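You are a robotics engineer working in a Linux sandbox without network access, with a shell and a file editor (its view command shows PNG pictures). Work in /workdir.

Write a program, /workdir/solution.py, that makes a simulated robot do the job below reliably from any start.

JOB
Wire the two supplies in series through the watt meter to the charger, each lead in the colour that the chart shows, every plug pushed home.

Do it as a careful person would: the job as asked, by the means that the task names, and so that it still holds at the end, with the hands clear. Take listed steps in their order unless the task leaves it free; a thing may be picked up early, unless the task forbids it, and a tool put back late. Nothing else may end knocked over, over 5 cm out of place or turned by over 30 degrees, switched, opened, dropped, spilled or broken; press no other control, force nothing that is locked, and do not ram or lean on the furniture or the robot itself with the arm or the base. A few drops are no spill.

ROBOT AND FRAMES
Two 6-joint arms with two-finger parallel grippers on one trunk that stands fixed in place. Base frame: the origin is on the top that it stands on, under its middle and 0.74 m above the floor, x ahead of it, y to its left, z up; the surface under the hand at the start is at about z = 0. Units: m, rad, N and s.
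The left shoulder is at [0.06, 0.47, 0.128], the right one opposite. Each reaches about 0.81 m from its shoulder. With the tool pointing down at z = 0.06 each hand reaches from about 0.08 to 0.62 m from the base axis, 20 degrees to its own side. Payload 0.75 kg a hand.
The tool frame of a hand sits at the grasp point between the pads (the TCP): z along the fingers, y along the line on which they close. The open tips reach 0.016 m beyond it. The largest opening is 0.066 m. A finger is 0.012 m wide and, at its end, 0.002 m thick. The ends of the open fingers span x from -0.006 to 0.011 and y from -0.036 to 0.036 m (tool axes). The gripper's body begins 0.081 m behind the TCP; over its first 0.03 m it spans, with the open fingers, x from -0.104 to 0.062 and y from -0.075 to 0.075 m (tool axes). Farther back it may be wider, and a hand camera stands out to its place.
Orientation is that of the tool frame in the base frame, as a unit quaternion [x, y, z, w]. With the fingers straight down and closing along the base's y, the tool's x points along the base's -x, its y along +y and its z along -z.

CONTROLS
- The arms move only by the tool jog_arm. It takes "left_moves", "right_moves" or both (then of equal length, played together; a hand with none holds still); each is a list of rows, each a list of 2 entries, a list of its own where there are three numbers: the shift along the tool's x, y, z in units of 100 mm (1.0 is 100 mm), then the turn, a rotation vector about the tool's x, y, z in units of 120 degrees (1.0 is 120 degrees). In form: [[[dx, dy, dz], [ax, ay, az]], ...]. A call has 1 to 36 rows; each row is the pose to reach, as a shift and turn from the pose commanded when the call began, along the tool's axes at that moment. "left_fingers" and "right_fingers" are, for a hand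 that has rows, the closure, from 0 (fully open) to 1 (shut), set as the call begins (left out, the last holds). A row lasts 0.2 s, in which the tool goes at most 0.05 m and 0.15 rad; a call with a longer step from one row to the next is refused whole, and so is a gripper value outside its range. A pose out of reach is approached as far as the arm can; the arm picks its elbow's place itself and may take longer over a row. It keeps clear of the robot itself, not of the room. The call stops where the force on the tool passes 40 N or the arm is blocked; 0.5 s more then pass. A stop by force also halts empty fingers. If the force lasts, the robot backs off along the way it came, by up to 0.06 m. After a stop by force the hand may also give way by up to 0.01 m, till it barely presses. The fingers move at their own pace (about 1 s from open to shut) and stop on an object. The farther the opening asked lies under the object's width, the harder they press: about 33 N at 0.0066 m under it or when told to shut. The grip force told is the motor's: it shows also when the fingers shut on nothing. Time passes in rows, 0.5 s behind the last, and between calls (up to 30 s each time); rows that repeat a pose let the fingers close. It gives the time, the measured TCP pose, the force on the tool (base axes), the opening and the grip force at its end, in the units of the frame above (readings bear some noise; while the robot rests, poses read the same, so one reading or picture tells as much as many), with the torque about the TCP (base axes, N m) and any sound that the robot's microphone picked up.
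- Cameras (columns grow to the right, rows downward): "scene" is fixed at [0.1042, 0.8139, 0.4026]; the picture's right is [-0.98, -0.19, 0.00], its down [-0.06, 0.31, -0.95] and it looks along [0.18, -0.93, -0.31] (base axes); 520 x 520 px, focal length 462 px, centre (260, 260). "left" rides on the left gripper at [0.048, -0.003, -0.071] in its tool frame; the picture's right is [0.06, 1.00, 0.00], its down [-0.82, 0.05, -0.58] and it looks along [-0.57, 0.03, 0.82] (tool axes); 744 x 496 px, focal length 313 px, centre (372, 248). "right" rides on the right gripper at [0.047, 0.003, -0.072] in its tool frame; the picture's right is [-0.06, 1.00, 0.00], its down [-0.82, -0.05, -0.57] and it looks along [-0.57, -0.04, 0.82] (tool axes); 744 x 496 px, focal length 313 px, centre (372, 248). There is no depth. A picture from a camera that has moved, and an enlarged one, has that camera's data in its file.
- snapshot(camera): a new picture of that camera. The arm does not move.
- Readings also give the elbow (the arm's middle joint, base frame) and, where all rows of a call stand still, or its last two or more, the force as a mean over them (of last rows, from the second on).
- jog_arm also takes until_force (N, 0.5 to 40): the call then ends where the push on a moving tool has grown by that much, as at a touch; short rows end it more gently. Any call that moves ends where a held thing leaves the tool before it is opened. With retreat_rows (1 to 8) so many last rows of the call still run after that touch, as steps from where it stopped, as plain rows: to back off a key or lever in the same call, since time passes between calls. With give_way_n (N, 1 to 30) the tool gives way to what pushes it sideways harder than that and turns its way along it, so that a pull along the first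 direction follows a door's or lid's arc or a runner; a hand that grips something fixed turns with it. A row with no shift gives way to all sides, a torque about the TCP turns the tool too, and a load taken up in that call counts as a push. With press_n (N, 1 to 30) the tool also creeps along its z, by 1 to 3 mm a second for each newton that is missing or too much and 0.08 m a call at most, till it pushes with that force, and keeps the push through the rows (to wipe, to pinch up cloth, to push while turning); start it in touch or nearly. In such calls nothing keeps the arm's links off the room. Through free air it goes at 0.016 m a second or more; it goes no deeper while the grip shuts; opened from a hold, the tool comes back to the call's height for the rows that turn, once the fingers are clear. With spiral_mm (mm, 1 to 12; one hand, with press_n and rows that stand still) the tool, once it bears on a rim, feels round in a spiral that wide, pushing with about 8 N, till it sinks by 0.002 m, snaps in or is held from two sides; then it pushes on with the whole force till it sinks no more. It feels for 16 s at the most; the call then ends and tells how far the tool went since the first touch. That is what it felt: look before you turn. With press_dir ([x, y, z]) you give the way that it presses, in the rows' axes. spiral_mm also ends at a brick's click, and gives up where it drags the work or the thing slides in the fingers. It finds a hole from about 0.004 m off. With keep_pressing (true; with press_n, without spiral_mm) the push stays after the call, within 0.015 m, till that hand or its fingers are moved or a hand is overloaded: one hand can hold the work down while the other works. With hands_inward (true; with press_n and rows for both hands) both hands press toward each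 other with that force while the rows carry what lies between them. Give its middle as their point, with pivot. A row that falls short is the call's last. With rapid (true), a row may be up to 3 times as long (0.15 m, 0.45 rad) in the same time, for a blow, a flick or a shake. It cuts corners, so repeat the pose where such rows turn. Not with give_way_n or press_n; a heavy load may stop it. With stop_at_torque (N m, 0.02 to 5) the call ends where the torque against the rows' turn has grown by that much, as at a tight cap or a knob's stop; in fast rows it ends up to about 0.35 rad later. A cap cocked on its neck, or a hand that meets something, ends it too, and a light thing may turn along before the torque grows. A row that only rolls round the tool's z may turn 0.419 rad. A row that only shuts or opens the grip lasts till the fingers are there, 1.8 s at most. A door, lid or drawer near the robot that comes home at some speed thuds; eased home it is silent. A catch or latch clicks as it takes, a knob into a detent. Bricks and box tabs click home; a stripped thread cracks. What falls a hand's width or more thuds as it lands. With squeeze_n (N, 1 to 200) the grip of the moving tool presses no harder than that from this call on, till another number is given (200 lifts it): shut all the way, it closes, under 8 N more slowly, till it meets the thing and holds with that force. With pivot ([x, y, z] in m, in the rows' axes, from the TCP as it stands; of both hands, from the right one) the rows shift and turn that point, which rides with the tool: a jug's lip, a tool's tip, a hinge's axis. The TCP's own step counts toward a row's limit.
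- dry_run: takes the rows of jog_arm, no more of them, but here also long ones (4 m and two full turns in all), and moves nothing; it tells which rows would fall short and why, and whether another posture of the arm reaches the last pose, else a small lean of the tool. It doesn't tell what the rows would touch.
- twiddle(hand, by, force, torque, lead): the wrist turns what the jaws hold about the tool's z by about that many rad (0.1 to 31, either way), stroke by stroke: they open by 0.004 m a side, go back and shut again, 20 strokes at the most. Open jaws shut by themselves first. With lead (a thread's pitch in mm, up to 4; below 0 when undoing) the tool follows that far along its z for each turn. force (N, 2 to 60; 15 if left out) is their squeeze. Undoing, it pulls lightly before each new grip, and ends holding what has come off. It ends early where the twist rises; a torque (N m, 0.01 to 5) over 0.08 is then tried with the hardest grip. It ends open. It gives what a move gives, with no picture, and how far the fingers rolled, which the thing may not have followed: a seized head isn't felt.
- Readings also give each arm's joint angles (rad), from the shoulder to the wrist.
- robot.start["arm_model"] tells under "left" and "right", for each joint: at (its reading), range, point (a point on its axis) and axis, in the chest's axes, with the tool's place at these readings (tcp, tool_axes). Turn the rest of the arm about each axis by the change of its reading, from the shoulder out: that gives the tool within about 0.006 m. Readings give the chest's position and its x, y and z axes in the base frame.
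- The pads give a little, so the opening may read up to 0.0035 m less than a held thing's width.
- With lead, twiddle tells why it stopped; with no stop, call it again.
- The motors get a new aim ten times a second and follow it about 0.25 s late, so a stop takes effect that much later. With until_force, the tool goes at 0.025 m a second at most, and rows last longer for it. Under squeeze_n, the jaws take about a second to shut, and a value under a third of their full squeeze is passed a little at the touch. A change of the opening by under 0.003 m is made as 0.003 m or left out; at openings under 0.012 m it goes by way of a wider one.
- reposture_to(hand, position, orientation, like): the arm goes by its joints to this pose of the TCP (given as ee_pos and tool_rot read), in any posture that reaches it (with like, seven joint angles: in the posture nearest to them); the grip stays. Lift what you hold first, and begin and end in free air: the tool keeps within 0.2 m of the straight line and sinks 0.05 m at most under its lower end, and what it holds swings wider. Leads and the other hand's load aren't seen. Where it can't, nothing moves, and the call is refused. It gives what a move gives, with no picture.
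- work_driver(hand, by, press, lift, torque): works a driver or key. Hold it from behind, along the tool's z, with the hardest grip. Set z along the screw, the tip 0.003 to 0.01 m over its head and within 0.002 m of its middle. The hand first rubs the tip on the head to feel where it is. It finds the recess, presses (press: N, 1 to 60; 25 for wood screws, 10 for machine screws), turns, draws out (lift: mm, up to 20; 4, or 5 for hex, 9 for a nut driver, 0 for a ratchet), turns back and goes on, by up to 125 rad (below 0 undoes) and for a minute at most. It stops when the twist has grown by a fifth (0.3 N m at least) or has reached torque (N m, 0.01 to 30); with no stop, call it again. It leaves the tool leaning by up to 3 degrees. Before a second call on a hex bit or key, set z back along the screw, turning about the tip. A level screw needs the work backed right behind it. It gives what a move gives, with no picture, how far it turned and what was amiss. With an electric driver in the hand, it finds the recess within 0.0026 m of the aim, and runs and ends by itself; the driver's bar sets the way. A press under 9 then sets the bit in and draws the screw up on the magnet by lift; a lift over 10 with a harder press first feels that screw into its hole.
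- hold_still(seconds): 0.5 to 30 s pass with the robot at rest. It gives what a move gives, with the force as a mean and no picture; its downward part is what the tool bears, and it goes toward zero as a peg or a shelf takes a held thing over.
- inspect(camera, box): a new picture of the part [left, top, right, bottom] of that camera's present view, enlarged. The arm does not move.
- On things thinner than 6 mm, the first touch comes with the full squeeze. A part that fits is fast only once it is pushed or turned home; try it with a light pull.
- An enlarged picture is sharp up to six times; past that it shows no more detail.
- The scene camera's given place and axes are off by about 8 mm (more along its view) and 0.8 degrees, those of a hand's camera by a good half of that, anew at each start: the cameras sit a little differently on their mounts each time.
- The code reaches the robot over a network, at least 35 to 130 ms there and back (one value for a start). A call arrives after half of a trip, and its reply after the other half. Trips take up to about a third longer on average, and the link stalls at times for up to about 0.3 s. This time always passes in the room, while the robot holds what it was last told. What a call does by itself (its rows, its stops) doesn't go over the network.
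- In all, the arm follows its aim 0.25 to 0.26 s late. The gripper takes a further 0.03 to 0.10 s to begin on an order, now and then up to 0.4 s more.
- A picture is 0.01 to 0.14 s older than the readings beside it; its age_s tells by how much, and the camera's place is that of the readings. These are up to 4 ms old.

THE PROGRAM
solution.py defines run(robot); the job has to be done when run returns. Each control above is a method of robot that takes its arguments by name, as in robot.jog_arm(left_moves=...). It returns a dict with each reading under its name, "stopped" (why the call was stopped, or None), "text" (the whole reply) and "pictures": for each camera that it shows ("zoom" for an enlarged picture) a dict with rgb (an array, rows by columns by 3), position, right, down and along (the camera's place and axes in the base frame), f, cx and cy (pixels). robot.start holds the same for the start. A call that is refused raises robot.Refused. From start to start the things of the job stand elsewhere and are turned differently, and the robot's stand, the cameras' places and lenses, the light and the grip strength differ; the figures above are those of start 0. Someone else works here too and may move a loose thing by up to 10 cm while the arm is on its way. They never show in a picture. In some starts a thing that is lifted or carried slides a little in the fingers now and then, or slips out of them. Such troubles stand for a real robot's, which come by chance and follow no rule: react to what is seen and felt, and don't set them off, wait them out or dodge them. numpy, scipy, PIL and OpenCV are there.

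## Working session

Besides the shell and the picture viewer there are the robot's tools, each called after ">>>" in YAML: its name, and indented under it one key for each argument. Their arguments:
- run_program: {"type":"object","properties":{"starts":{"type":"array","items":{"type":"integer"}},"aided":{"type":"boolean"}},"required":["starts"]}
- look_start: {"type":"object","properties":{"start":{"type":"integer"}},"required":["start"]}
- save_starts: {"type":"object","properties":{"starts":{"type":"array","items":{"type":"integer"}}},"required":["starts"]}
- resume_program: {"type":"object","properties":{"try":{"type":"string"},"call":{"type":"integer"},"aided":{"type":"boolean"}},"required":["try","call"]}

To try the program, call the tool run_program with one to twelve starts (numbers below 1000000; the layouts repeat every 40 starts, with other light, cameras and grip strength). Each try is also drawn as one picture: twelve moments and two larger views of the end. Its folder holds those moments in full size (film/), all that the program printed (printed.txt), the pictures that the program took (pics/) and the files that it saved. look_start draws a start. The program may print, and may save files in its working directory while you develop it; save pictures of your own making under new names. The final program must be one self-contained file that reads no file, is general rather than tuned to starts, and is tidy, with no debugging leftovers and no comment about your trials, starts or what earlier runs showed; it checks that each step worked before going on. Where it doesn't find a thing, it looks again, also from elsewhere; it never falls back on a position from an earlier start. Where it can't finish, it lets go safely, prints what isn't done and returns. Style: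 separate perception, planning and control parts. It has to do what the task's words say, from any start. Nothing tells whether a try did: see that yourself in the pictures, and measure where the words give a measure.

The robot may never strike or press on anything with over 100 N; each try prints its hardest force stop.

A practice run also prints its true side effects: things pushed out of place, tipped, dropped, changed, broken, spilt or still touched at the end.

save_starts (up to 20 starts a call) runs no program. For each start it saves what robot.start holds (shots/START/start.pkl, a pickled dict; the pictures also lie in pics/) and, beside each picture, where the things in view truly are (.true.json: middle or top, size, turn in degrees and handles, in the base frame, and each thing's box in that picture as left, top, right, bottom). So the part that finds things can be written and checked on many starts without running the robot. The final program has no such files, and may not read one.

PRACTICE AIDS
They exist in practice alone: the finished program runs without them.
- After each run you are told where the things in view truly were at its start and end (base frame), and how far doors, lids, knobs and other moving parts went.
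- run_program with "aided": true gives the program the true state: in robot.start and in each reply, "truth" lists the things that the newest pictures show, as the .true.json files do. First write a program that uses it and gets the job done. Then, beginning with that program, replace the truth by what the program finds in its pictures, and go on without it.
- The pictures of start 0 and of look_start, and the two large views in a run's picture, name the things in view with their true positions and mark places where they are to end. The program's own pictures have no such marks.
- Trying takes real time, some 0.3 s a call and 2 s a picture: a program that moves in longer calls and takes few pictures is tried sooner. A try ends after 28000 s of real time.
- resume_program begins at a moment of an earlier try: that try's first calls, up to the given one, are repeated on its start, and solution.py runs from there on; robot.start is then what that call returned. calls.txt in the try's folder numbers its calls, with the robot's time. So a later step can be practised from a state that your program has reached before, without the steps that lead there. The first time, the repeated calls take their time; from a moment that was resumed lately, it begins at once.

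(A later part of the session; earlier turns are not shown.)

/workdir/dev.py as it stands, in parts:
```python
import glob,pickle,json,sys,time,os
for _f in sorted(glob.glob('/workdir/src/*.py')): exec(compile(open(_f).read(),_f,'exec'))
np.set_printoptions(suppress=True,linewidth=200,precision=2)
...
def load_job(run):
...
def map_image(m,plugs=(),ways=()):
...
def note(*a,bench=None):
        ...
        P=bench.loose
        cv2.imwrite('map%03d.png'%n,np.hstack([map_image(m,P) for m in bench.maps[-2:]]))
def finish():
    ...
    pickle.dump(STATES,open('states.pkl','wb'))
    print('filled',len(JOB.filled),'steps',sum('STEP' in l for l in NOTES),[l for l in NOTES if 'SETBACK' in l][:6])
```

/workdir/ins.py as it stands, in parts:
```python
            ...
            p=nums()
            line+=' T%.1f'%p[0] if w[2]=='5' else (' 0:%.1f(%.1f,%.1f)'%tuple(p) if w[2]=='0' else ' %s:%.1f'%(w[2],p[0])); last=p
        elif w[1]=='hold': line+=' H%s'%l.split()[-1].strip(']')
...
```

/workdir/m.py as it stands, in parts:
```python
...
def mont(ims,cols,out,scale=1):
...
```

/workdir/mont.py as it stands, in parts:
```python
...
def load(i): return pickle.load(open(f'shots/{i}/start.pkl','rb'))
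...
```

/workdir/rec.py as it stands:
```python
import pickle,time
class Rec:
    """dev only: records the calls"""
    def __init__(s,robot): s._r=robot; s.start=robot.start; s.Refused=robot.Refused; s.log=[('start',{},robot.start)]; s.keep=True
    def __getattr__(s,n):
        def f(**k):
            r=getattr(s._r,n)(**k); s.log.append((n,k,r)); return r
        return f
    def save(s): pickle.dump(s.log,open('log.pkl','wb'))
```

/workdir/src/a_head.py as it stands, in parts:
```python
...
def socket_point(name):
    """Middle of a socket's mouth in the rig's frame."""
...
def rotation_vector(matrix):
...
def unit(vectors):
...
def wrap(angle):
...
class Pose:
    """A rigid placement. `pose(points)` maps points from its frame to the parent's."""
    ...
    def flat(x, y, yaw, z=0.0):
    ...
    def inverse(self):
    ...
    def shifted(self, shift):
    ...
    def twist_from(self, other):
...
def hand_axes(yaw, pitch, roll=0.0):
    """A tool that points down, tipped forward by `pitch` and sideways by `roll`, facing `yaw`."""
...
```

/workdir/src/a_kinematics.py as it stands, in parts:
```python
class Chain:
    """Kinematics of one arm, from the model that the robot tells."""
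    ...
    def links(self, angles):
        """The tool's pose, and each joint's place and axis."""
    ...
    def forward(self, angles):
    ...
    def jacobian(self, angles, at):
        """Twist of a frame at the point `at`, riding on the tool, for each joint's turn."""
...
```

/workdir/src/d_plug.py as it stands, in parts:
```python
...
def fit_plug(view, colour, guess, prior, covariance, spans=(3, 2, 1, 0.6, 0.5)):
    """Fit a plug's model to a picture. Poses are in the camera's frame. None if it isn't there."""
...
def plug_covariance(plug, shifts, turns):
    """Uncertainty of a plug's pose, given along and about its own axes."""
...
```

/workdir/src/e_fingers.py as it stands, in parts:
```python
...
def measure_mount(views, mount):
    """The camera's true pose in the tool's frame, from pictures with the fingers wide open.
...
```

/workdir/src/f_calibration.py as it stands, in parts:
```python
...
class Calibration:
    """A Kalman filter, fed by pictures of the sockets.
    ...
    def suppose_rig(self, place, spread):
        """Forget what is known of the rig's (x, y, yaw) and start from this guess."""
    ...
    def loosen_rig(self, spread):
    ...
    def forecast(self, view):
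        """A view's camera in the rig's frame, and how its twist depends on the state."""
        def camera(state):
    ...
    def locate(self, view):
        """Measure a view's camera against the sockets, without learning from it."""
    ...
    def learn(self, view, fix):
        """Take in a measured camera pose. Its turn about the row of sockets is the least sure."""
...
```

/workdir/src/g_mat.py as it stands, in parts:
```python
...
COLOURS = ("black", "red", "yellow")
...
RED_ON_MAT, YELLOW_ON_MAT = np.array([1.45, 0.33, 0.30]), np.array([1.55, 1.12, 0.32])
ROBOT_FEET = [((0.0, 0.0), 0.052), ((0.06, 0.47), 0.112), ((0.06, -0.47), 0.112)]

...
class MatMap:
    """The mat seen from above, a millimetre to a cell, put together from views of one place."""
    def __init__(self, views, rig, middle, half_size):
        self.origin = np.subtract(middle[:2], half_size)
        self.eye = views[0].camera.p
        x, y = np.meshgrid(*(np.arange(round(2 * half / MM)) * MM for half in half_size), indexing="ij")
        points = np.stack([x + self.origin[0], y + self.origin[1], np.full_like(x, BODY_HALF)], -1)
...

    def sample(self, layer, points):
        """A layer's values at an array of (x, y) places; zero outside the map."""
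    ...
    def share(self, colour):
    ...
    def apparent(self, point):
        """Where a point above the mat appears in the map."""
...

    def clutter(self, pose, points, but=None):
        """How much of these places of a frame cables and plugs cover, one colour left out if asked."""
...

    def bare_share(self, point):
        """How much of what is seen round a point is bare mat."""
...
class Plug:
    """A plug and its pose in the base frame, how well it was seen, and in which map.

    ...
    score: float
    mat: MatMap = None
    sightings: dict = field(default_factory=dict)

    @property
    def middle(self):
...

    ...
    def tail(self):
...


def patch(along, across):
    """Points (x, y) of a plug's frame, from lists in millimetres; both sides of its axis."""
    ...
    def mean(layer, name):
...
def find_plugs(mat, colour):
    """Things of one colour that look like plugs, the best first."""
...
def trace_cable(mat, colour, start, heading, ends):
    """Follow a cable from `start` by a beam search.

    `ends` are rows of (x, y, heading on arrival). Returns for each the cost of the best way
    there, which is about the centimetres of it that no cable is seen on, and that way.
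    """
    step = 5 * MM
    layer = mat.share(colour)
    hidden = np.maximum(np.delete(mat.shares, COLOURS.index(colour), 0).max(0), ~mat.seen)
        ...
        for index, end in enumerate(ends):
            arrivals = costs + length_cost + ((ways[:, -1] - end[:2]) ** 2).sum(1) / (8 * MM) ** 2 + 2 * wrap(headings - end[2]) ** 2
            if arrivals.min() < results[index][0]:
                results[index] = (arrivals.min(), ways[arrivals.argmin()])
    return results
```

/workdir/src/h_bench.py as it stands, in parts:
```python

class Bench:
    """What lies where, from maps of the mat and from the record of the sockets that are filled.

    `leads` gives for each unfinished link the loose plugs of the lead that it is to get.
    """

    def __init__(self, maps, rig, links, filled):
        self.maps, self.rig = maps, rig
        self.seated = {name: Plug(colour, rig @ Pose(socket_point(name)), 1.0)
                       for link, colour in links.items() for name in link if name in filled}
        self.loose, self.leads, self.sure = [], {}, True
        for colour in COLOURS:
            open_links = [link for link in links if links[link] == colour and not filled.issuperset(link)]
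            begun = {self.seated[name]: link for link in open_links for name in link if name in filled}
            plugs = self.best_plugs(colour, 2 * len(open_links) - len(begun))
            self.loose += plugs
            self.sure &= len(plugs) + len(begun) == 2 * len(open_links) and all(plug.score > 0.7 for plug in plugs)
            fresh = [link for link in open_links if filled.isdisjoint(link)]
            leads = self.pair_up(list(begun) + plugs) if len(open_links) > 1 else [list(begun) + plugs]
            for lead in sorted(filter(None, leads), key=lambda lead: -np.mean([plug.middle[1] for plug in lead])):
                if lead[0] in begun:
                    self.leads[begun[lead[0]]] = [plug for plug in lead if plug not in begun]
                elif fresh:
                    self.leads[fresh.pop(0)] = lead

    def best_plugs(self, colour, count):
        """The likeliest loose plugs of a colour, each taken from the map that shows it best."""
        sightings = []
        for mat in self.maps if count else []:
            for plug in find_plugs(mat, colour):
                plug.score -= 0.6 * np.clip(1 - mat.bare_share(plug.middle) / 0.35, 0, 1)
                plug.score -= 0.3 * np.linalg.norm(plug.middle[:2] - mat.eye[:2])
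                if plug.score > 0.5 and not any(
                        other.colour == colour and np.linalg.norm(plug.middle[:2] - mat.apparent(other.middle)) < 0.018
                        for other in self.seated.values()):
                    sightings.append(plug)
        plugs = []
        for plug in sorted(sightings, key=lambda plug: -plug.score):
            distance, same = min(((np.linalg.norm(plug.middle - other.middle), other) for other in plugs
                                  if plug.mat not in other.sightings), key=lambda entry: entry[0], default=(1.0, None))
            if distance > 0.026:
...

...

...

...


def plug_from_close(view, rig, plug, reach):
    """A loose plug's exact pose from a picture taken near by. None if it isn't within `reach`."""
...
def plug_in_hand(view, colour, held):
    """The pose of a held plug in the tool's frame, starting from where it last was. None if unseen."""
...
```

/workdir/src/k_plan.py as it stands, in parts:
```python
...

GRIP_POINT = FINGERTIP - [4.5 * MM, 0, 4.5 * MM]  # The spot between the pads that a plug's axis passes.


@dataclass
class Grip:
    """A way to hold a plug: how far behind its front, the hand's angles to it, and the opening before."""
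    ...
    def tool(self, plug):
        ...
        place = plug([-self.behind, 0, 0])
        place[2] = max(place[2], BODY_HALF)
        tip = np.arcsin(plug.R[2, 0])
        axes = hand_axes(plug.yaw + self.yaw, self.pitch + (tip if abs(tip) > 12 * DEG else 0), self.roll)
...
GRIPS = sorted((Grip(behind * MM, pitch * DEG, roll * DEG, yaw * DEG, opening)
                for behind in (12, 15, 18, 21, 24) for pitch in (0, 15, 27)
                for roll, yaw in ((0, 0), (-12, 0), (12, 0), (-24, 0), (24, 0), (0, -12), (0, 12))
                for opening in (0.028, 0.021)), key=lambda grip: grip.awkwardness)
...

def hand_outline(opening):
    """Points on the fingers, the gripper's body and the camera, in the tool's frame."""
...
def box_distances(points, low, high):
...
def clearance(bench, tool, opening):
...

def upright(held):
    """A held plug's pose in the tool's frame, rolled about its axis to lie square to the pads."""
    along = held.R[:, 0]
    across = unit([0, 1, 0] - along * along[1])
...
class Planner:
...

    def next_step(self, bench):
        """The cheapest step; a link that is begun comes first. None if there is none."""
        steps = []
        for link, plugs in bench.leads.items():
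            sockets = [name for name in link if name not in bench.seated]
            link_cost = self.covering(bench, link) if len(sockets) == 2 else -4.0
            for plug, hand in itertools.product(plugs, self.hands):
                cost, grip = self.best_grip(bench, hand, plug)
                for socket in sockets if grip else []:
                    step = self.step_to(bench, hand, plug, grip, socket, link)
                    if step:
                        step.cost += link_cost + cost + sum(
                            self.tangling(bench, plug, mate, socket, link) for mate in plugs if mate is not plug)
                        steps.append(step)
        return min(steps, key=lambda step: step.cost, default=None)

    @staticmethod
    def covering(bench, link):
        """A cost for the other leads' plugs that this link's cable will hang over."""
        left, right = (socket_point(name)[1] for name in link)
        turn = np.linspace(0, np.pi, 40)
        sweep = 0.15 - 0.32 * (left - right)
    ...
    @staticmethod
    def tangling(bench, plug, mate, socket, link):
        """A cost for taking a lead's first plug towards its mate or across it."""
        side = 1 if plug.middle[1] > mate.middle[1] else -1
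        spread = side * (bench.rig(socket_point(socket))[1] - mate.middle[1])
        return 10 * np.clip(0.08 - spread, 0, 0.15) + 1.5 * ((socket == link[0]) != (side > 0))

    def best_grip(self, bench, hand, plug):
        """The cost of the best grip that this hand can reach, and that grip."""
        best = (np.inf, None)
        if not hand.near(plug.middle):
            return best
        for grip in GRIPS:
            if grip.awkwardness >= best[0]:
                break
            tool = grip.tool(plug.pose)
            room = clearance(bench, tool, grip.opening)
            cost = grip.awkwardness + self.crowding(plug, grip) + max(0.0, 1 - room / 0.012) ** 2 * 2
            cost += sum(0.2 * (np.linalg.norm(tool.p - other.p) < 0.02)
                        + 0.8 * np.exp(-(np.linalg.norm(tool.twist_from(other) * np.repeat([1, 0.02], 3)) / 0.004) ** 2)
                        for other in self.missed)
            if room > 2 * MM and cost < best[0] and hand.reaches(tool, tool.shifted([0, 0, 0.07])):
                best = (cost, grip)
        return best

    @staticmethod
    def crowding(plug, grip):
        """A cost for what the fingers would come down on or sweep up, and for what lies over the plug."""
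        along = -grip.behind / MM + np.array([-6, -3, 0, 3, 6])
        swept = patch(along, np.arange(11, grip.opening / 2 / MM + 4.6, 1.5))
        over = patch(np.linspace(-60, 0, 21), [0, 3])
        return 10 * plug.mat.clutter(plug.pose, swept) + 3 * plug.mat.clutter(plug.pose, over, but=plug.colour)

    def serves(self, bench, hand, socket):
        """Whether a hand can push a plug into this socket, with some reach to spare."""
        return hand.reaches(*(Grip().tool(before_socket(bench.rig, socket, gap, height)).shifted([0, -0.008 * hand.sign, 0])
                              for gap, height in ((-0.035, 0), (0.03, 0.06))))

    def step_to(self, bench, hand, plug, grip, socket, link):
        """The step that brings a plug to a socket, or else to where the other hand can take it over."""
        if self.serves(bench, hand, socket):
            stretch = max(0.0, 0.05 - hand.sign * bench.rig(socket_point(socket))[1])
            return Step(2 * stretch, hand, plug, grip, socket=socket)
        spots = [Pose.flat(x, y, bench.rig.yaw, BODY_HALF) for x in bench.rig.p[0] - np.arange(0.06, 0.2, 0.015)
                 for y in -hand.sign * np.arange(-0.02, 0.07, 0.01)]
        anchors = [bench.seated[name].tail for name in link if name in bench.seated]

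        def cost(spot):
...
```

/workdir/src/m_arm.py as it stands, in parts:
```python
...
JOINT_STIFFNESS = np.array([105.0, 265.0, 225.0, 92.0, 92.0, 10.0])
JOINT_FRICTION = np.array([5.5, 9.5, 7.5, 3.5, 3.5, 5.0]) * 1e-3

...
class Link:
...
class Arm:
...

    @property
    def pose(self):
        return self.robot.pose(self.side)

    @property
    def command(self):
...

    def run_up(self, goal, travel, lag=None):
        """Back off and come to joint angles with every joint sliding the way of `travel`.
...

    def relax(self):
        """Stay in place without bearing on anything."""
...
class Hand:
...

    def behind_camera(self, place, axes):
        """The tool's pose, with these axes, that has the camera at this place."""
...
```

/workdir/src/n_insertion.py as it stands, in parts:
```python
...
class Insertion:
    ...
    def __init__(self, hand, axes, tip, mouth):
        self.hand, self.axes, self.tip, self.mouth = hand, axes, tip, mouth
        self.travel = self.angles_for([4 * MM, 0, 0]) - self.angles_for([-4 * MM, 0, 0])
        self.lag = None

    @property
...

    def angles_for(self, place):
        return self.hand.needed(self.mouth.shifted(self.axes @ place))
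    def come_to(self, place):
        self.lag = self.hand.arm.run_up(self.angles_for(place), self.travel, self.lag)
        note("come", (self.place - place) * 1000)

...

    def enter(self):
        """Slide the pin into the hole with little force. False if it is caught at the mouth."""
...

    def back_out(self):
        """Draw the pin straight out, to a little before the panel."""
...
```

```bash
cd /workdir; sed -n '120,121p' runs/017_start49/calls.txt | cut -c1-400; cp solution.py sol_dev.py; cat > solution.py <<'E'
import sys; sys.path.insert(0,'/workdir')
import dev
from dev import *
from rec import Rec
def run(robot):
    robot=Rec(robot); dev.ROBOT=robot
    job=Job(robot); dev.JOB=job
    h=job.hands[1]; arm=h.arm
    T=Pose([0.31,-0.05,0.12],hand_axes(0,15*DEG))
    h.go(T.shifted([-.03,0,0.03])); h.go(T,speed=.01,opening=0.0)
    goal=h.needed(T); travel=goal-h.needed(T.shifted([-.008,0,0])); droop,band=arm.lag.T.copy(); ways=np.sign(travel); lag=droop+band*ways
    C=arm.chain.forward(goal+lag)
    def rep(name,f,n=8):
        E=[]
        for k in range(n):
            f(); E.append(arm.pose.twist_from(T)*1000)
        E=np.array(E); print(name,'mean',E[1:].mean(0).round(1),'sd',E[1:].std(0).round(2))
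    rep('runup',lambda:arm.run_up(goal,travel,lag))
    rep('line20',lambda:arm.jog([C.shifted([-.02,0,0])]*3+[C.shifted([-.02*k/8,0,0]) for k in range(7,-1,-1)]+[C]*2))
    rep('line20slow',lambda:arm.jog([C.shifted([-.02,0,0])]*3+[C.shifted([-.02*k/25,0,0]) for k in range(24,-1,-1)]+[C]*2))
    rep('step20',lambda:arm.jog([C.shifted([-.02,0,0])]*4+[C]*4))
    def dith():
        rows=[]
        for k,a in enumerate(np.linspace(1.8,0.5,16)): rows+=[goal+droop+(-1)**k*a*band*ways]*2
        arm.follow(rows+[goal+droop]*2)
    rep('dither',dith)
    rep('still',lambda:arm.jog([arm.command]*5))
    print(band*1000,droop*1000)
    robot.save()
E
```

```text
120 203.4 s jog_arm
121 206.0 s jog_arm
```

>>> run_program:
  starts: [49,67]
  aided: true

```text
start 49: the program ran to its end; ended at 191 s after 50 calls; force stops 0; side effects: none; picture: runs/018_start49/film.png
truly, at the start (base frame, m): yellow lead middle [0.19, 0.097, 0.005]; yellow banana plug middle [0.283, 0.145, 0.007], turned -82.0 degrees; yellow banana plug middle [0.296, 0.088, 0.007], turned -78.0 degrees; black lead middle [0.189, 0.261, 0.003]; black banana plug middle [0.295, 0.266, 0.007], turned -104.0 degrees; black banana plug middle [0.28, 0.206, 0.007], turned -104.0 degrees; red lead middle [0.2, -0.14, 0.003]; red banana plug middle [0.301, -0.107, 0.007], turned -89.0 degrees; red banana plug middle [0.303, -0.169, 0.007], turned -89.0 degrees; black lead middle [0.207, 0.046, 0.003]; black banana plug middle [0.313, 0.038, 0.007], turned -111.0 degrees; black banana plug middle [0.29, -0.02, 0.007], turned -112.0 degrees; red lead middle [0.196, -0.262, 0.003]; red banana plug middle [0.299, -0.238, 0.007], turned -94.0 degrees; red banana plug middle [0.296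, -0.299, 0.007], turned -94.0 degrees; charging rig middle [0.46, 0.034, 0.043], turned -90.0 degrees
truly, at the end (base frame, m): yellow lead middle [0.19, 0.097, 0.005]; yellow banana plug middle [0.283, 0.145, 0.007], turned -82.0 degrees; yellow banana plug middle [0.296, 0.088, 0.007], turned -78.0 degrees; black lead middle [0.189, 0.261, 0.003]; black banana plug middle [0.295, 0.266, 0.007], turned -104.0 degrees; black banana plug middle [0.28, 0.206, 0.007], turned -104.0 degrees; red lead middle [0.2, -0.14, 0.003]; red banana plug middle [0.301, -0.107, 0.007], turned -89.0 degrees; red banana plug middle [0.303, -0.169, 0.007], turned -89.0 degrees; black lead middle [0.207, 0.046, 0.003]; black banana plug middle [0.313, 0.038, 0.007], turned -111.0 degrees; black banana plug middle [0.29, -0.02, 0.007], turned -112.0 degrees; red lead middle [0.196, -0.262, 0.003]; red banana plug middle [0.299, -0.238, 0.007], turned -94.0 degrees; red banana plug middle [0.296, -0.299, 0.007], turned -94.0 degrees; charging rig middle [0.46, 0.034, 0.043], turned -90.0 degrees
runup mean [-1.7 -1.3  0.7 -4.2  0.2 -1.1] sd [0.41 0.28 0.36 2.18 1.56 1.51]
line20 mean [-1.5 -1.1  0.8 -2.3  3.2 -0.3] sd [0.41 0.58 0.49 0.69 0.   0.09]
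line20slow mean [-1.5 -0.9  0.4 -2.8  3.2 -0.4] sd [0.47 0.58 0.31 1.44 0.   0.19]
step20 mean [-0.3 -1.7  0.  -1.5  2.9 -3.9] sd [0.76 1.01 1.22 0.09 0.69 0.69]
dither mean [-0.3  0.2  0.2 -1.6 -1.3 -3.4] sd [0.53 0.3  0.64 2.09 0.69 1.09]
still mean [-0.4  0.   1.7 -2.3 -1.3 -4.3] sd [0.07 0.09 0.21 0.98 0.69 0.13]
[4.64 8.58 3.05 3.4  3.4  4.84] [ 1.3  -5.02 -2.64  2.07  1.51  0.94]

start 67: the program ran to its end; ended at 191 s after 50 calls; force stops 0; side effects: none; picture: runs/018_start67/film.png
truly, at the start (base frame, m): yellow lead middle [0.133, 0.119, 0.003]; yellow banana plug middle [0.235, 0.147, 0.007], turned -91.0 degrees; yellow banana plug middle [0.234, 0.085, 0.007], turned -91.0 degrees; black lead middle [0.17, 0.268, 0.003]; black banana plug middle [0.26, 0.325, 0.007], turned -75.0 degrees; black banana plug middle [0.276, 0.265, 0.007], turned -75.0 degrees; red lead middle [0.17, -0.112, 0.003]; red banana plug middle [0.273, -0.085, 0.007], turned -92.0 degrees; red banana plug middle [0.271, -0.147, 0.007], turned -92.0 degrees; black lead middle [0.212, 0.015, 0.003]; black banana plug middle [0.316, 0.035, 0.007], turned -96.0 degrees; black banana plug middle [0.31, -0.026, 0.007], turned -96.0 degrees; red lead middle [0.14, -0.277, 0.003]; red banana plug middle [0.214, -0.2, 0.007], turned -61.0 degrees; red banana plug middle [0.244, -0.255, 0.007], turned -61.0 degrees; charging rig middle [0.459, 0.057, 0.043], turned -91.0 degrees
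truly, at the end (base frame, m): yellow lead middle [0.133, 0.119, 0.003]; yellow banana plug middle [0.235, 0.147, 0.007], turned -91.0 degrees; yellow banana plug middle [0.234, 0.085, 0.007], turned -91.0 degrees; black lead middle [0.17, 0.268, 0.003]; black banana plug middle [0.26, 0.325, 0.007], turned -75.0 degrees; black banana plug middle [0.276, 0.265, 0.007], turned -75.0 degrees; red lead middle [0.17, -0.112, 0.003]; red banana plug middle [0.273, -0.085, 0.007], turned -92.0 degrees; red banana plug middle [0.271, -0.147, 0.007], turned -92.0 degrees; black lead middle [0.212, 0.015, 0.003]; black banana plug middle [0.316, 0.035, 0.007], turned -96.0 degrees; black banana plug middle [0.31, -0.026, 0.007], turned -96.0 degrees; red lead middle [0.14, -0.277, 0.003]; red banana plug middle [0.214, -0.2, 0.007], turned -61.0 degrees; red banana plug middle [0.244, -0.255, 0.007], turned -61.0 degrees; charging rig middle [0.459, 0.057, 0.043], turned -91.0 degrees
runup mean [-0.2 -0.6 -0.   1.8  1.4 -0.6] sd [0.46 0.26 0.63 2.25 1.71 0.99]
line20 mean [-0.3 -0.6  0.1  1.9  5.2 -1.5] sd [0.47 0.35 0.68 0.79 0.   0.6 ]
line20slow mean [-0.3 -0.8  0.1  1.1  5.2 -1.9] sd [0.27 0.76 0.65 0.98 0.   0.13]
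step20 mean [ 0.2 -1.1  0.1  0.5  5.4 -4. ] sd [1.23 0.75 1.06 1.06 0.69 0.14]
dither mean [-0.4 -0.1 -1.7  0.7  5.2 -3.4] sd [0.55 0.55 1.02 2.04 1.06 2.51]
still mean [ 0.1  0.1 -1.6  2.8  3.2 -5.7] sd [0.05 0.1  0.23 0.   0.   0.  ]
[5.08 8.46 7.99 3.4  3.6  5.33] [-1.72 -1.33 -0.66  2.13 -1.97  0.96]
```

```bash
cd /workdir; cp sol_dev.py solution.py
python3 - <<'E'
p='/workdir/src/m_arm.py'; s=open(p).read()
a=s.index('    def run_up('); b=s.index('    def relax(')
s=s[:a]+'''    def run_up(self, goal, travel, lag):
        """Back off and come to joint angles with every joint sliding the way of `travel`.

        Returns the lag that the joints end with, which the next run should be given.
        """
        ways = np.where(travel < 0, -1.0, 1.0)
        start = goal + lag - ways * np.maximum(np.abs(travel), 4e-3)
        rows = [start - 2 * self.lag[:, 1] * ways] * 3 + list(np.linspace(start, goal + lag, 5)) + [goal + lag] * 2
        if not self.follow(rows):
            raise Setback(f"the {self.side} arm was stopped")
        return self.angles_at(self.command) - self.angles

    def push(self, goal, lag, point, *forces):
        """Bear on something at a point of the tool, with one force after the other, in base axes."""
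        levers = self.chain.jacobian(goal, self.chain.forward(goal)(point))[:3]
        aims = goal + lag + np.array(forces) @ levers / JOINT_STIFFNESS
        count = 2 + int(np.linalg.norm(self.chain.forward(aims[0]).p - self.command.p) / 0.006)
        return self.follow([*np.linspace(self.angles_at(self.command), aims[0], count + 1)[1:-1], *aims, aims[-1], aims[-1]])

'''+s[b:]
open(p,'w').write(s)
p='/workdir/src/n_insertion.py'; s=open(p).read()
s=s.replace('''        self.lag = None
''','''        self.lags = [hand.arm.lag[:, 0] + hand.arm.lag[:, 1] * np.sign(self.travel)]
''')
s=s.replace('''    def angles_for(''','''    @property
    def lag(self):
        return np.mean(self.lags[-3:], 0)

    def angles_for(''')
s=s.replace('''        self.lag = self.hand.arm.run_up(self.angles_for(place), self.travel, self.lag)
''','''        self.lags.append(self.hand.arm.run_up(self.angles_for(place), self.travel, self.lag))
''')
a=s.index('    def enter('); b=s.index('    def back_out(')
s=s[:a]+'''    def wiggle(self, force, sideways):
        """Bear on the funnel and push sideways all round, so that the pin slips to its middle."""
        turn = np.arctan2(-self.place[2], -self.place[1]) + np.r_[0, np.linspace(0, 2 * np.pi, 11)]
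        forces = [[force, sideways * np.cos(angle), sideways * np.sin(angle)] for angle in turn] + [[force, 0, 0]]
        lag = (self.lag + self.hand.arm.lag[:, 0]) / 2
        self.hand.arm.push(self.angles_for([self.depth + 1 * MM, 0, 0]), lag, self.tip, *forces @ self.axes.T)
        note("push", "w%d" % sideways, self.place * 1000)

    def enter(self):
        """Slide the pin into the hole with little force. False if it is caught at the mouth."""
        for _ in range(3):
            self.come_to([-1.5 * MM, 0, 0])
            if np.linalg.norm(self.place[1:]) < 0.9 * MM:
                break
        self.push(4, [2 * MM, 0, 0])
        for force, sideways in ((8, 2), (9, 4), (10, 6), (11, 7)):
            if self.depth < ENTERED:
                self.wiggle(force, sideways)
        return self.depth > ENTERED

'''+s[b:]
open(p,'w').write(s)
E
sed -i "s/(' 0:%.1f(%.1f,%.1f)'%tuple(p) if w\[2\]=='0'/(' 4:%.1f(%.1f,%.1f)'%tuple(p) if w[2]=='4'/" ins.py
cat > tmp/c1.py <<'E'
from dev import *
ims=[]
for run in ('017_start67','017_start49','017_start42'):
    run='runs/'+run; job,vs,L=load_job(run); V={v.n:v for v in vs}
    for l in open(run+'/notes.txt'):
        w=l.split()
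        if w[1]=='CHECK': ims.append(np.ascontiguousarray(V[int(w[0])+2].rgb[::-1,::-1,::-1]).astype('u1'))
mont(ims[2:6]+ims[7:12],3,'tmp/a.png',0.5)
E
python3 - < tmp/c1.py
```

```text
(no output)
```

View /workdir/tmp/a.png

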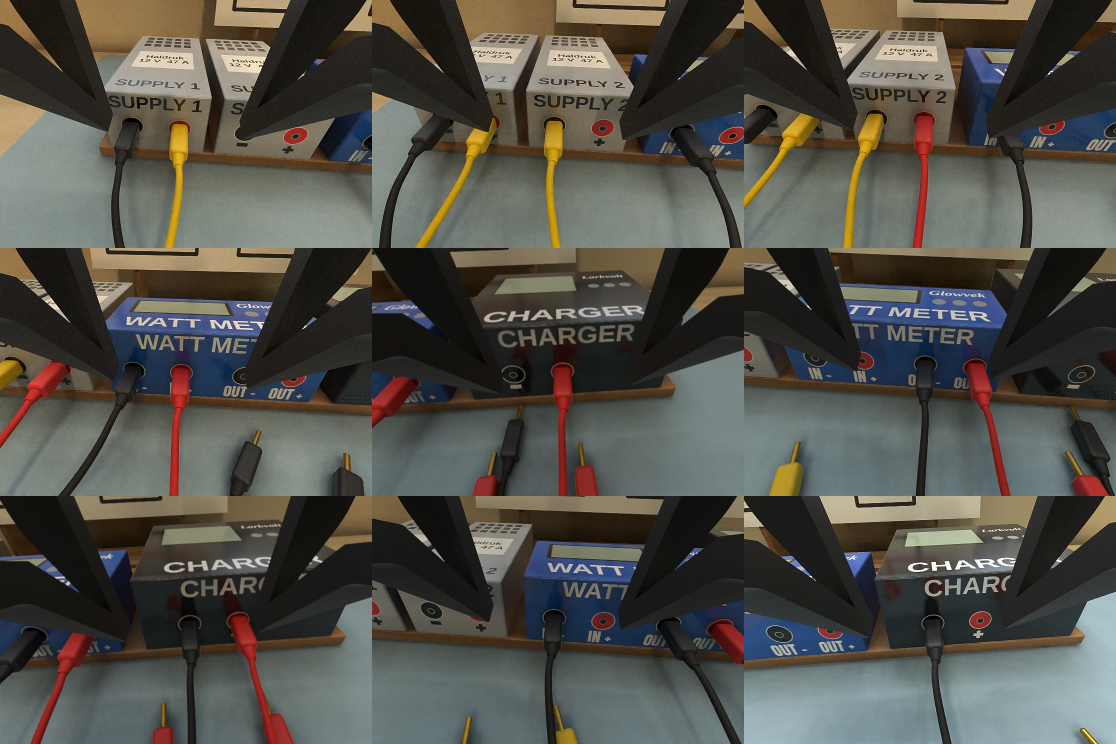

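```bash
cd /workdir; cat >> src/h_bench.py <<'E'


def plug_gap(view, camera, name, colour):
    """How far a plug in a socket stands off the panel. None if no such plug is seen there.

    `camera` is the view's pose in the rig's frame.
    """
    fixes = []
    for gap in (0, 5 * MM, 10 * MM):
        guess = camera.inverse @ Pose(socket_point(name) - [gap, 0, 0])
        spread = plug_covariance(guess, [4 * MM, 0.6 * MM, 0.3 * MM], [2 * DEG, 0.7 * DEG, 1.5 * DEG])
        fixes.append(fit_plug(view, colour, guess, guess, spread, spans=(3, 2, 1, 0.6)))
    best = max(filter(None, fixes), key=lambda fix: fix.body, default=None)
    note("gap", name, colour, best and (round(best.body, 2), round(-(camera @ best.pose).p[0] / MM, 1)))
    return -(camera @ best.pose).p[0] if best and best.body > 0.4 else None
E
cat > tmp/c1.py <<'E'
import dev
from dev import *
col={n:c for l,c in LINKS.items() for n in l}
for run in ('017_start67','017_start49','017_start42'):
    run='runs/'+run; job,vs,L=load_job(run); V={v.n:v for v in vs}; ST=pickle.load(open(run+'/states.pkl','rb'))
    for l in open(run+'/notes.txt'):
        w=l.split()
        if w[1]=='CHECK':
            n=int(w[0])+2; v=V[n]; name=' '.join(w[2:]); st=[s for s in ST if s[0]==n][-1]
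            job.calibration.state=st[1]; job.calibration.covariance=st[2]
            fix=job.calibration.locate(v); out=''
            if not fix: print('nofix',name); continue
            for s in SOCKETS:
                if abs(SOCKETS[s][0]-SOCKETS[name][0])<0.045:
                    dev.NOTES.clear(); so=sys.stdout; sys.stdout=open('/dev/null','w'); plug_gap(v,fix.camera,s,col[s]); sys.stdout=so
                    out+=' | %s %s %s sup %.1f'%('F' if s in st[3] else 'e',col[s][0],dev.NOTES[-1].split(col[s])[-1],fix.support.get(s,0))
            print(name,out)
E
python3 - < tmp/c1.py
```

```text
meter in -  | F b  ((0.59), (-0.7)) sup 0.7 | e r  ((0.12), (-3.8)) sup 1.0
supply 1 -  | F b  ((0.64), (-0.2)) sup 0.7 | e y  None sup 0.8
supply 1 +  | F b  ((0.61), (0.8)) sup 0.6 | F y  ((0.99), (0.6)) sup 0.6
supply 2 -  | F y  ((1.0), (0.8)) sup 0.6 | e r  ((0.11), (-4.1)) sup 0.9
supply 2 +  | F y  ((0.98), (0.6)) sup 0.5 | F r  ((0.65), (0.1)) sup 0.7
meter in +  | F b  ((0.54), (0.1)) sup 0.7 | F r  ((0.72), (0.3)) sup 0.7
meter out +  | e b  ((0.01), (7.0)) sup 1.0 | F r  ((0.66), (0.3)) sup 0.7
charger +  | e b  ((0.19), (9.2)) sup 0.9 | F r  ((0.74), (1.0)) sup 0.7
meter out -  | F b  ((0.56), (-0.8)) sup 0.7 | F r  ((0.77), (0.5)) sup 0.7
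charger -  | F b  ((0.27), (0.4)) sup 0.7 | F r  ((0.75), (0.4)) sup 0.7
meter in -  | F b  ((0.58), (-1.0)) sup 0.7 | e r  ((0.12), (-3.6)) sup 1.0
charger -  | F b  ((0.39), (-0.1)) sup 0.7 | e r  ((0.14), (-4.2)) sup 1.0
meter out -  | F b  ((0.58), (-0.4)) sup 0.7 | e r  ((0.2), (-4.6)) sup 0.8
supply 1 +  | e b  ((0.13), (-4.4)) sup 1.0 | F y  ((0.98), (0.9)) sup 0.6
supply 2 -  | F y  ((0.95), (0.8)) sup 0.6 | e r  ((0.14), (-3.8)) sup 0.8
meter in -  | F b  ((0.51), (-4.1)) sup 0.7 | e r  ((0.19), (-4.7)) sup 0.8
supply 1 -  | F b  ((0.61), (-1.5)) sup 0.6 | F y  ((0.79), (0.8)) sup 0.4
```

```bash
cd /workdir; cat > tmp/f1.py <<'E'
import pickle,numpy as np,glob
np.set_printoptions(precision=1,suppress=True,linewidth=200)
for run in sorted(glob.glob('runs/017*'))+['runs/016_start53']:
    L=pickle.load(open(run+'/log.pkl','rb')); N=[l.split() for l in open(run+'/notes.txt')]
    F=[]
    for w in N:
        if w[1]=='opening':
            n=int(w[0]); s='left' if 'left_moves' in L[n][1] else 'right'
            F.append([np.linalg.norm(L[k][2][s+'_wrist_force']) for k in (n+1,n+2,n+4)])
    print(run,np.array(F).T.round(0).tolist())
E
python3 - < tmp/f1.py
```

```text
runs/017_start42 [[4.0, 4.0, 3.0, 3.0, 1.0, 3.0], [3.0, 7.0, 2.0, 3.0, 5.0, 2.0], [3.0, 2.0, 1.0, 2.0, 1.0, 2.0]]
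runs/017_start49 [[5.0, 1.0, 3.0, 8.0, 6.0, 4.0], [4.0, 7.0, 1.0, 1.0, 2.0, 1.0], [5.0, 2.0, 3.0, 1.0, 2.0, 6.0]]
runs/017_start67 [[1.0, 0.0, 3.0, 3.0, 8.0, 2.0], [6.0, 3.0, 5.0, 3.0, 3.0, 4.0], [5.0, 3.0, 3.0, 1.0, 1.0, 3.0]]
runs/016_start53 [[3.0, 1.0, 3.0, 2.0, 2.0, 17.0, 5.0, 14.0, 4.0], [5.0, 4.0, 2.0, 3.0, 1.0, 16.0, 3.0, 3.0, 5.0], [7.0, 2.0, 6.0, 1.0, 0.0, 12.0, 2.0, 13.0, 5.0]]
```

```bash
cd /workdir; mkdir -p old && cp -r src old/src_ctx4a; python3 - <<'E'
def sub(path,*pairs):
    s=open(path).read()
    for a,b in pairs:
        assert s.count(a)==1,(path,a,s.count(a))
        s=s.replace(a,b)
    open(path,'w').write(s)
sub('src/g_mat.py',
("        self.eye = views[0].camera.p\n","        self.side, self.eye = views[0].side, views[0].camera.p\n"),
('''    def clutter(''','''    def lifted(self, places, heights):
        """The points at these heights that appear at these places of the map."""
        shares = (self.eye[2] - heights) / (self.eye[2] - BODY_HALF)
        return np.column_stack([self.eye[:2] + (places - self.eye[:2]) * shares[:, None], heights])

    def clutter('''),
('''    `ends` are rows of (x, y, heading on arrival). Returns for each the cost of the best way
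    there, which is about the centimetres of it that no cable is seen on, and that way.
    """
    step = 5 * MM
''','''    Each of the `ends` is (x, y, heading on arrival), or None for anywhere. Returns for each the cost
    of the best way there, which is about the centimetres of it that no cable is seen on, and that way.
    """
    step = CABLE_STEP
'''),
('''            arrivals = costs + length_cost + ((ways[:, -1] - end[:2]) ** 2).sum(1) / (8 * MM) ** 2 + 2 * wrap(headings - end[2]) ** 2
''','''            arrivals = costs + length_cost
            if end is not None:
                arrivals += ((ways[:, -1] - end[:2]) ** 2).sum(1) / (8 * MM) ** 2 + 2 * wrap(headings - end[2]) ** 2
'''),
("ROBOT_FEET =","CABLE_STEP = 5 * MM\nROBOT_FEET ="))
s=open('src/h_bench.py').read()
a=s.index('class Bench'); b=s.index('def plug_from_close')
s=s[:a]+'''class Bench:
    """What lies where, from maps of the mat and from the record of the sockets that are filled.

    `leads` gives for each link the plugs of the lead that it has or is to get, the loose ones first.
    `phantoms` are plugs of earlier maps that a close look didn't find.
    """

    def __init__(self, maps, rig, links, filled, phantoms):
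        self.maps, self.rig, self.phantoms = maps, rig, phantoms
        self.seated = {name: Plug(colour, rig @ Pose(socket_point(name)), 1.0, socket=name)
                       for link, colour in links.items() for name in link if name in filled}
        self.leads = {link: [self.seated[name] for name in link if name in filled] for link in links}
        self.loose, self.cables, self.sure = [], {}, True
        for colour in COLOURS:
            open_links = [link for link in links if links[link] == colour and not filled.issuperset(link)]
            begun = {plug: link for link in open_links for plug in self.leads[link]}
            plugs = self.best_plugs(colour, 2 * len(open_links) - len(begun))
            self.loose += plugs
            self.sure &= len(plugs) + len(begun) == 2 * len(open_links) and all(plug.score > 0.7 for plug in plugs)
            fresh = [link for link in open_links if filled.isdisjoint(link)]
            leads = self.pair_up(list(begun) + plugs) if len(open_links) > 1 else [list(begun) + plugs]
            for lead in sorted(filter(None, leads), key=lambda lead: -np.mean([plug.middle[1] for plug in lead])):
                self.leads[begun[lead[0]] if lead[0].socket else fresh.pop(0)] = lead[::-1]

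    def best_plugs(self, colour, count):
        """The likeliest loose plugs of a colour, each taken from the map that shows it best."""
        sightings = []
        for mat in self.maps if count else []:
            for plug in find_plugs(mat, colour):
                plug.score -= 0.6 * np.clip(1 - mat.bare_share(plug.middle) / 0.35, 0, 1)
                plug.score -= 0.3 * np.linalg.norm(plug.middle[:2] - mat.eye[:2])
                plug.score -= 0.2 * sum(other.colour == colour and np.linalg.norm(plug.middle - other.middle) < 0.012
                                        for other in self.phantoms)
                if plug.score > 0.5 and not any(
                        other.colour == colour and np.linalg.norm(plug.middle[:2] - mat.apparent(other.middle)) < 0.018
                        for other in self.seated.values()):
                    sightings.append(plug)
        plugs = []
        for plug in sorted(sightings, key=lambda plug: -plug.score):
            distance, same = min(((np.linalg.norm(plug.middle - other.middle), other) for other in plugs
                                  if plug.mat not in other.sightings), key=lambda entry: entry[0], default=(1.0, None))
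            if distance > 0.026:
                plugs.append(same := plug)
            same.sightings[plug.mat] = plug
        return plugs[:count]

    @staticmethod
    def traces(mat, plug, others):
        """The best ways in a map from a plug to each of the others, or to anywhere if there are none."""
        first, *ends = (one.sightings.get(mat, one) for one in [plug] + others)
        ends = [np.r_[mat.apparent(end.tail), end.pose.yaw] for end in ends] or [None]
        return trace_cable(mat, plug.colour, mat.apparent(first.tail), first.pose.yaw + np.pi, ends)

    def cable_costs(self, plug, others):
        """For each of the others, how unlikely it is that one cable joins it to this plug."""
        costs = np.full(len(others), 12.0)
        for mat in self.maps:
            if mat.sample(mat.seen, mat.apparent(plug.tail)[None])[0] > 0.5:
                costs = np.minimum(costs, [cost for cost, _ in self.traces(mat, plug, others)])
        return costs + [10 * np.linalg.norm(other.tail - plug.tail) for other in others]

    def pair_up(self, plugs):
        """Sort the four plugs of one colour, or those of them that were found, into their two leads."""
        costs = {}
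        for first, plug in enumerate(plugs[:-1]):
            for second, cost in enumerate(self.cable_costs(plug, plugs[first + 1:]), first + 1):
                costs[first, second] = cost + 100 * bool(plugs[second].socket)
        pairings = [((0, 1), (2, 3)), ((0, 2), (1, 3)), ((0, 3), (1, 2))]
        totals = [sum(costs.get(pair, 8.0) for pair in pairs) for pairs in pairings]
        note("pairings", plugs and plugs[0].colour, np.array(totals))
        self.sure &= sorted(totals)[1] > min(totals) + 3
        return [[plugs[index] for index in pair if index < len(plugs)] for pair in pairings[np.argmin(totals)]]

    def cable(self, mat, plug):
        """Points on a plug's cable, from its tail on. Near a seated plug the cable is off the mat."""
        if (mat, plug) not in self.cables:
            mates = [other for lead in self.leads.values() if plug in lead for other in lead if other is not plug]
            way = self.traces(mat, plug, mates)[0][1]
            lengths = np.arange(len(way)) * CABLE_STEP
            from_socket = np.min([lengths[::order] + (0 if end.socket else 1) for end, order in zip([plug] + mates, (1, -1))], 0)
            self.cables[mat, plug] = mat.lifted(way, np.interp(from_socket, [0.02, 0.15], [SOCKET_HEIGHT, CABLE_RADIUS]))
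        return self.cables[mat, plug]

    def anchored(self, plug):
        """Points on the seated plugs and on their cables, as seen with this plug, short of its own tail."""
        points = [np.zeros((0, 3))] + [other.pose(np.outer(np.linspace(0, -0.04, 9), [1, 0, 0])) for other in self.seated.values()]
        for lead in self.leads.values():
            if lead and lead[-1].socket and np.linalg.norm(lead[-1].middle - plug.middle) < CABLE_LENGTH:
                points.append(self.cable(plug.mat, lead[-1])[:-12 if plug in lead else None])
        return np.vstack(points)

    def map_over(self, point):
        return min(self.maps, key=lambda mat: np.linalg.norm(mat.eye[:2] - point[:2]))


def cable_from_close(view, rig, colour, place):
    """A cable's exact place, looked for across its expected one. None if it isn't there."""
    mat = MatMap([view], rig, place.p, (0.06, 0.06))
    offsets = np.arange(-12, 13) * MM
    lines = place(np.stack(np.meshgrid(np.linspace(-0.01, 0.01, 5), offsets, [0.0]), -1)[:, :, 0])
    shares = ndimage.uniform_filter1d(mat.sample(mat.share(colour), lines[..., :2]).mean(1), 3) - 10 * np.abs(offsets)
    return place @ Pose([0, offsets[shares.argmax()], 0]) if shares.max() > 0.4 else None


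'''+s[b:]
open('src/h_bench.py','w').write(s)
sub('src/g_mat.py',
("    mat: MatMap = None\n","    mat: MatMap = None\n    socket: str = None\n"),
('"""A plug and its pose in the base frame, how well it was seen, and in which map.','"""A plug and its pose in the base frame, how well it was seen, and in which map or socket.'))

s=open('src/k_plan.py').read()
a=s.index('@dataclass\nclass Step'); b=s.index('def hand_outline')
s=s[:a]+'''CABLE_GRIP = Grip(behind=0.0, pitch=0.0, opening=0.02)


@dataclass
class Step:
    """Take a plug and push it into a socket or lay it down at a spot; or drag it by its cable."""
    cost: float
    hand: "Hand"
    plug: Plug
    grip: Grip
    socket: str = None
    spot: Pose = None
    on_cable: Pose = None
    shift: np.ndarray = None


'''+s[b:]
a=s.index('    def next_step('); b=s.index('    @staticmethod\n    def covering')
s=s[:a]+'''    def next_step(self, bench):
        """The cheapest step; a link that is begun comes first. None if there is none."""
        steps = []
        for link, lead in bench.leads.items():
            sockets = [name for name in link if name not in bench.seated]
            link_cost = self.covering(bench, link) if len(sockets) == 2 else -4.0
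            for plug in (plug for plug in lead if not plug.socket):
                options = []
                for hand in self.hands:
                    cost, grip = self.best_grip(bench, hand, plug)
                    for step in filter(None, (self.step_to(bench, hand, plug, grip, name, link) for name in sockets if grip)):
                        step.cost += cost + sum(self.tangling(bench, plug, mate, step, link) for mate in lead if mate is not plug)
                        options.append(step)
                if min((step.cost for step in options), default=np.inf) > DRAG_COST:
                    options += filter(None, [self.drag(bench, plug, lead)])
                for step in options:
                    step.cost += link_cost + 3 * max(0.0, 1.0 - plug.score)
                steps += options
        return min(steps, key=lambda step: step.cost, default=None)

'''+s[b:]
s=s.replace('''    def tangling(bench, plug, mate, socket, link):
        """A cost for taking a lead's first plug towards its mate or across it."""
''','''    def tangling(bench, plug, mate, socket, link):
        """A cost for taking a lead's first plug towards its mate or across it."""
        if mate.socket:
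            return 0.0
''')
s=s.replace('''                    for step in filter(None, (self.step_to(bench, hand, plug, grip, name, link) for name in sockets if grip)):
                        step.cost += cost + sum(self.tangling(bench, plug, mate, step, link) for mate in lead if mate is not plug)
                        options.append(step)
''','''                    for socket in sockets if grip else []:
                        step = self.step_to(bench, hand, plug, grip, socket, link)
                        if step:
                            step.cost += cost + sum(self.tangling(bench, plug, mate, socket, link)
                                                    for mate in lead if mate is not plug)
                            options.append(step)
''')
a=s.index('    def best_grip('); b=s.index('    def serves(')
s=s[:a]+'''    def best_grip(self, bench, hand, plug):
        """The cost of the best grip that this hand can reach, and that grip."""
        best, anchored = (np.inf, None), bench.anchored(plug)
        for grip in GRIPS if hand.near(plug.middle) else []:
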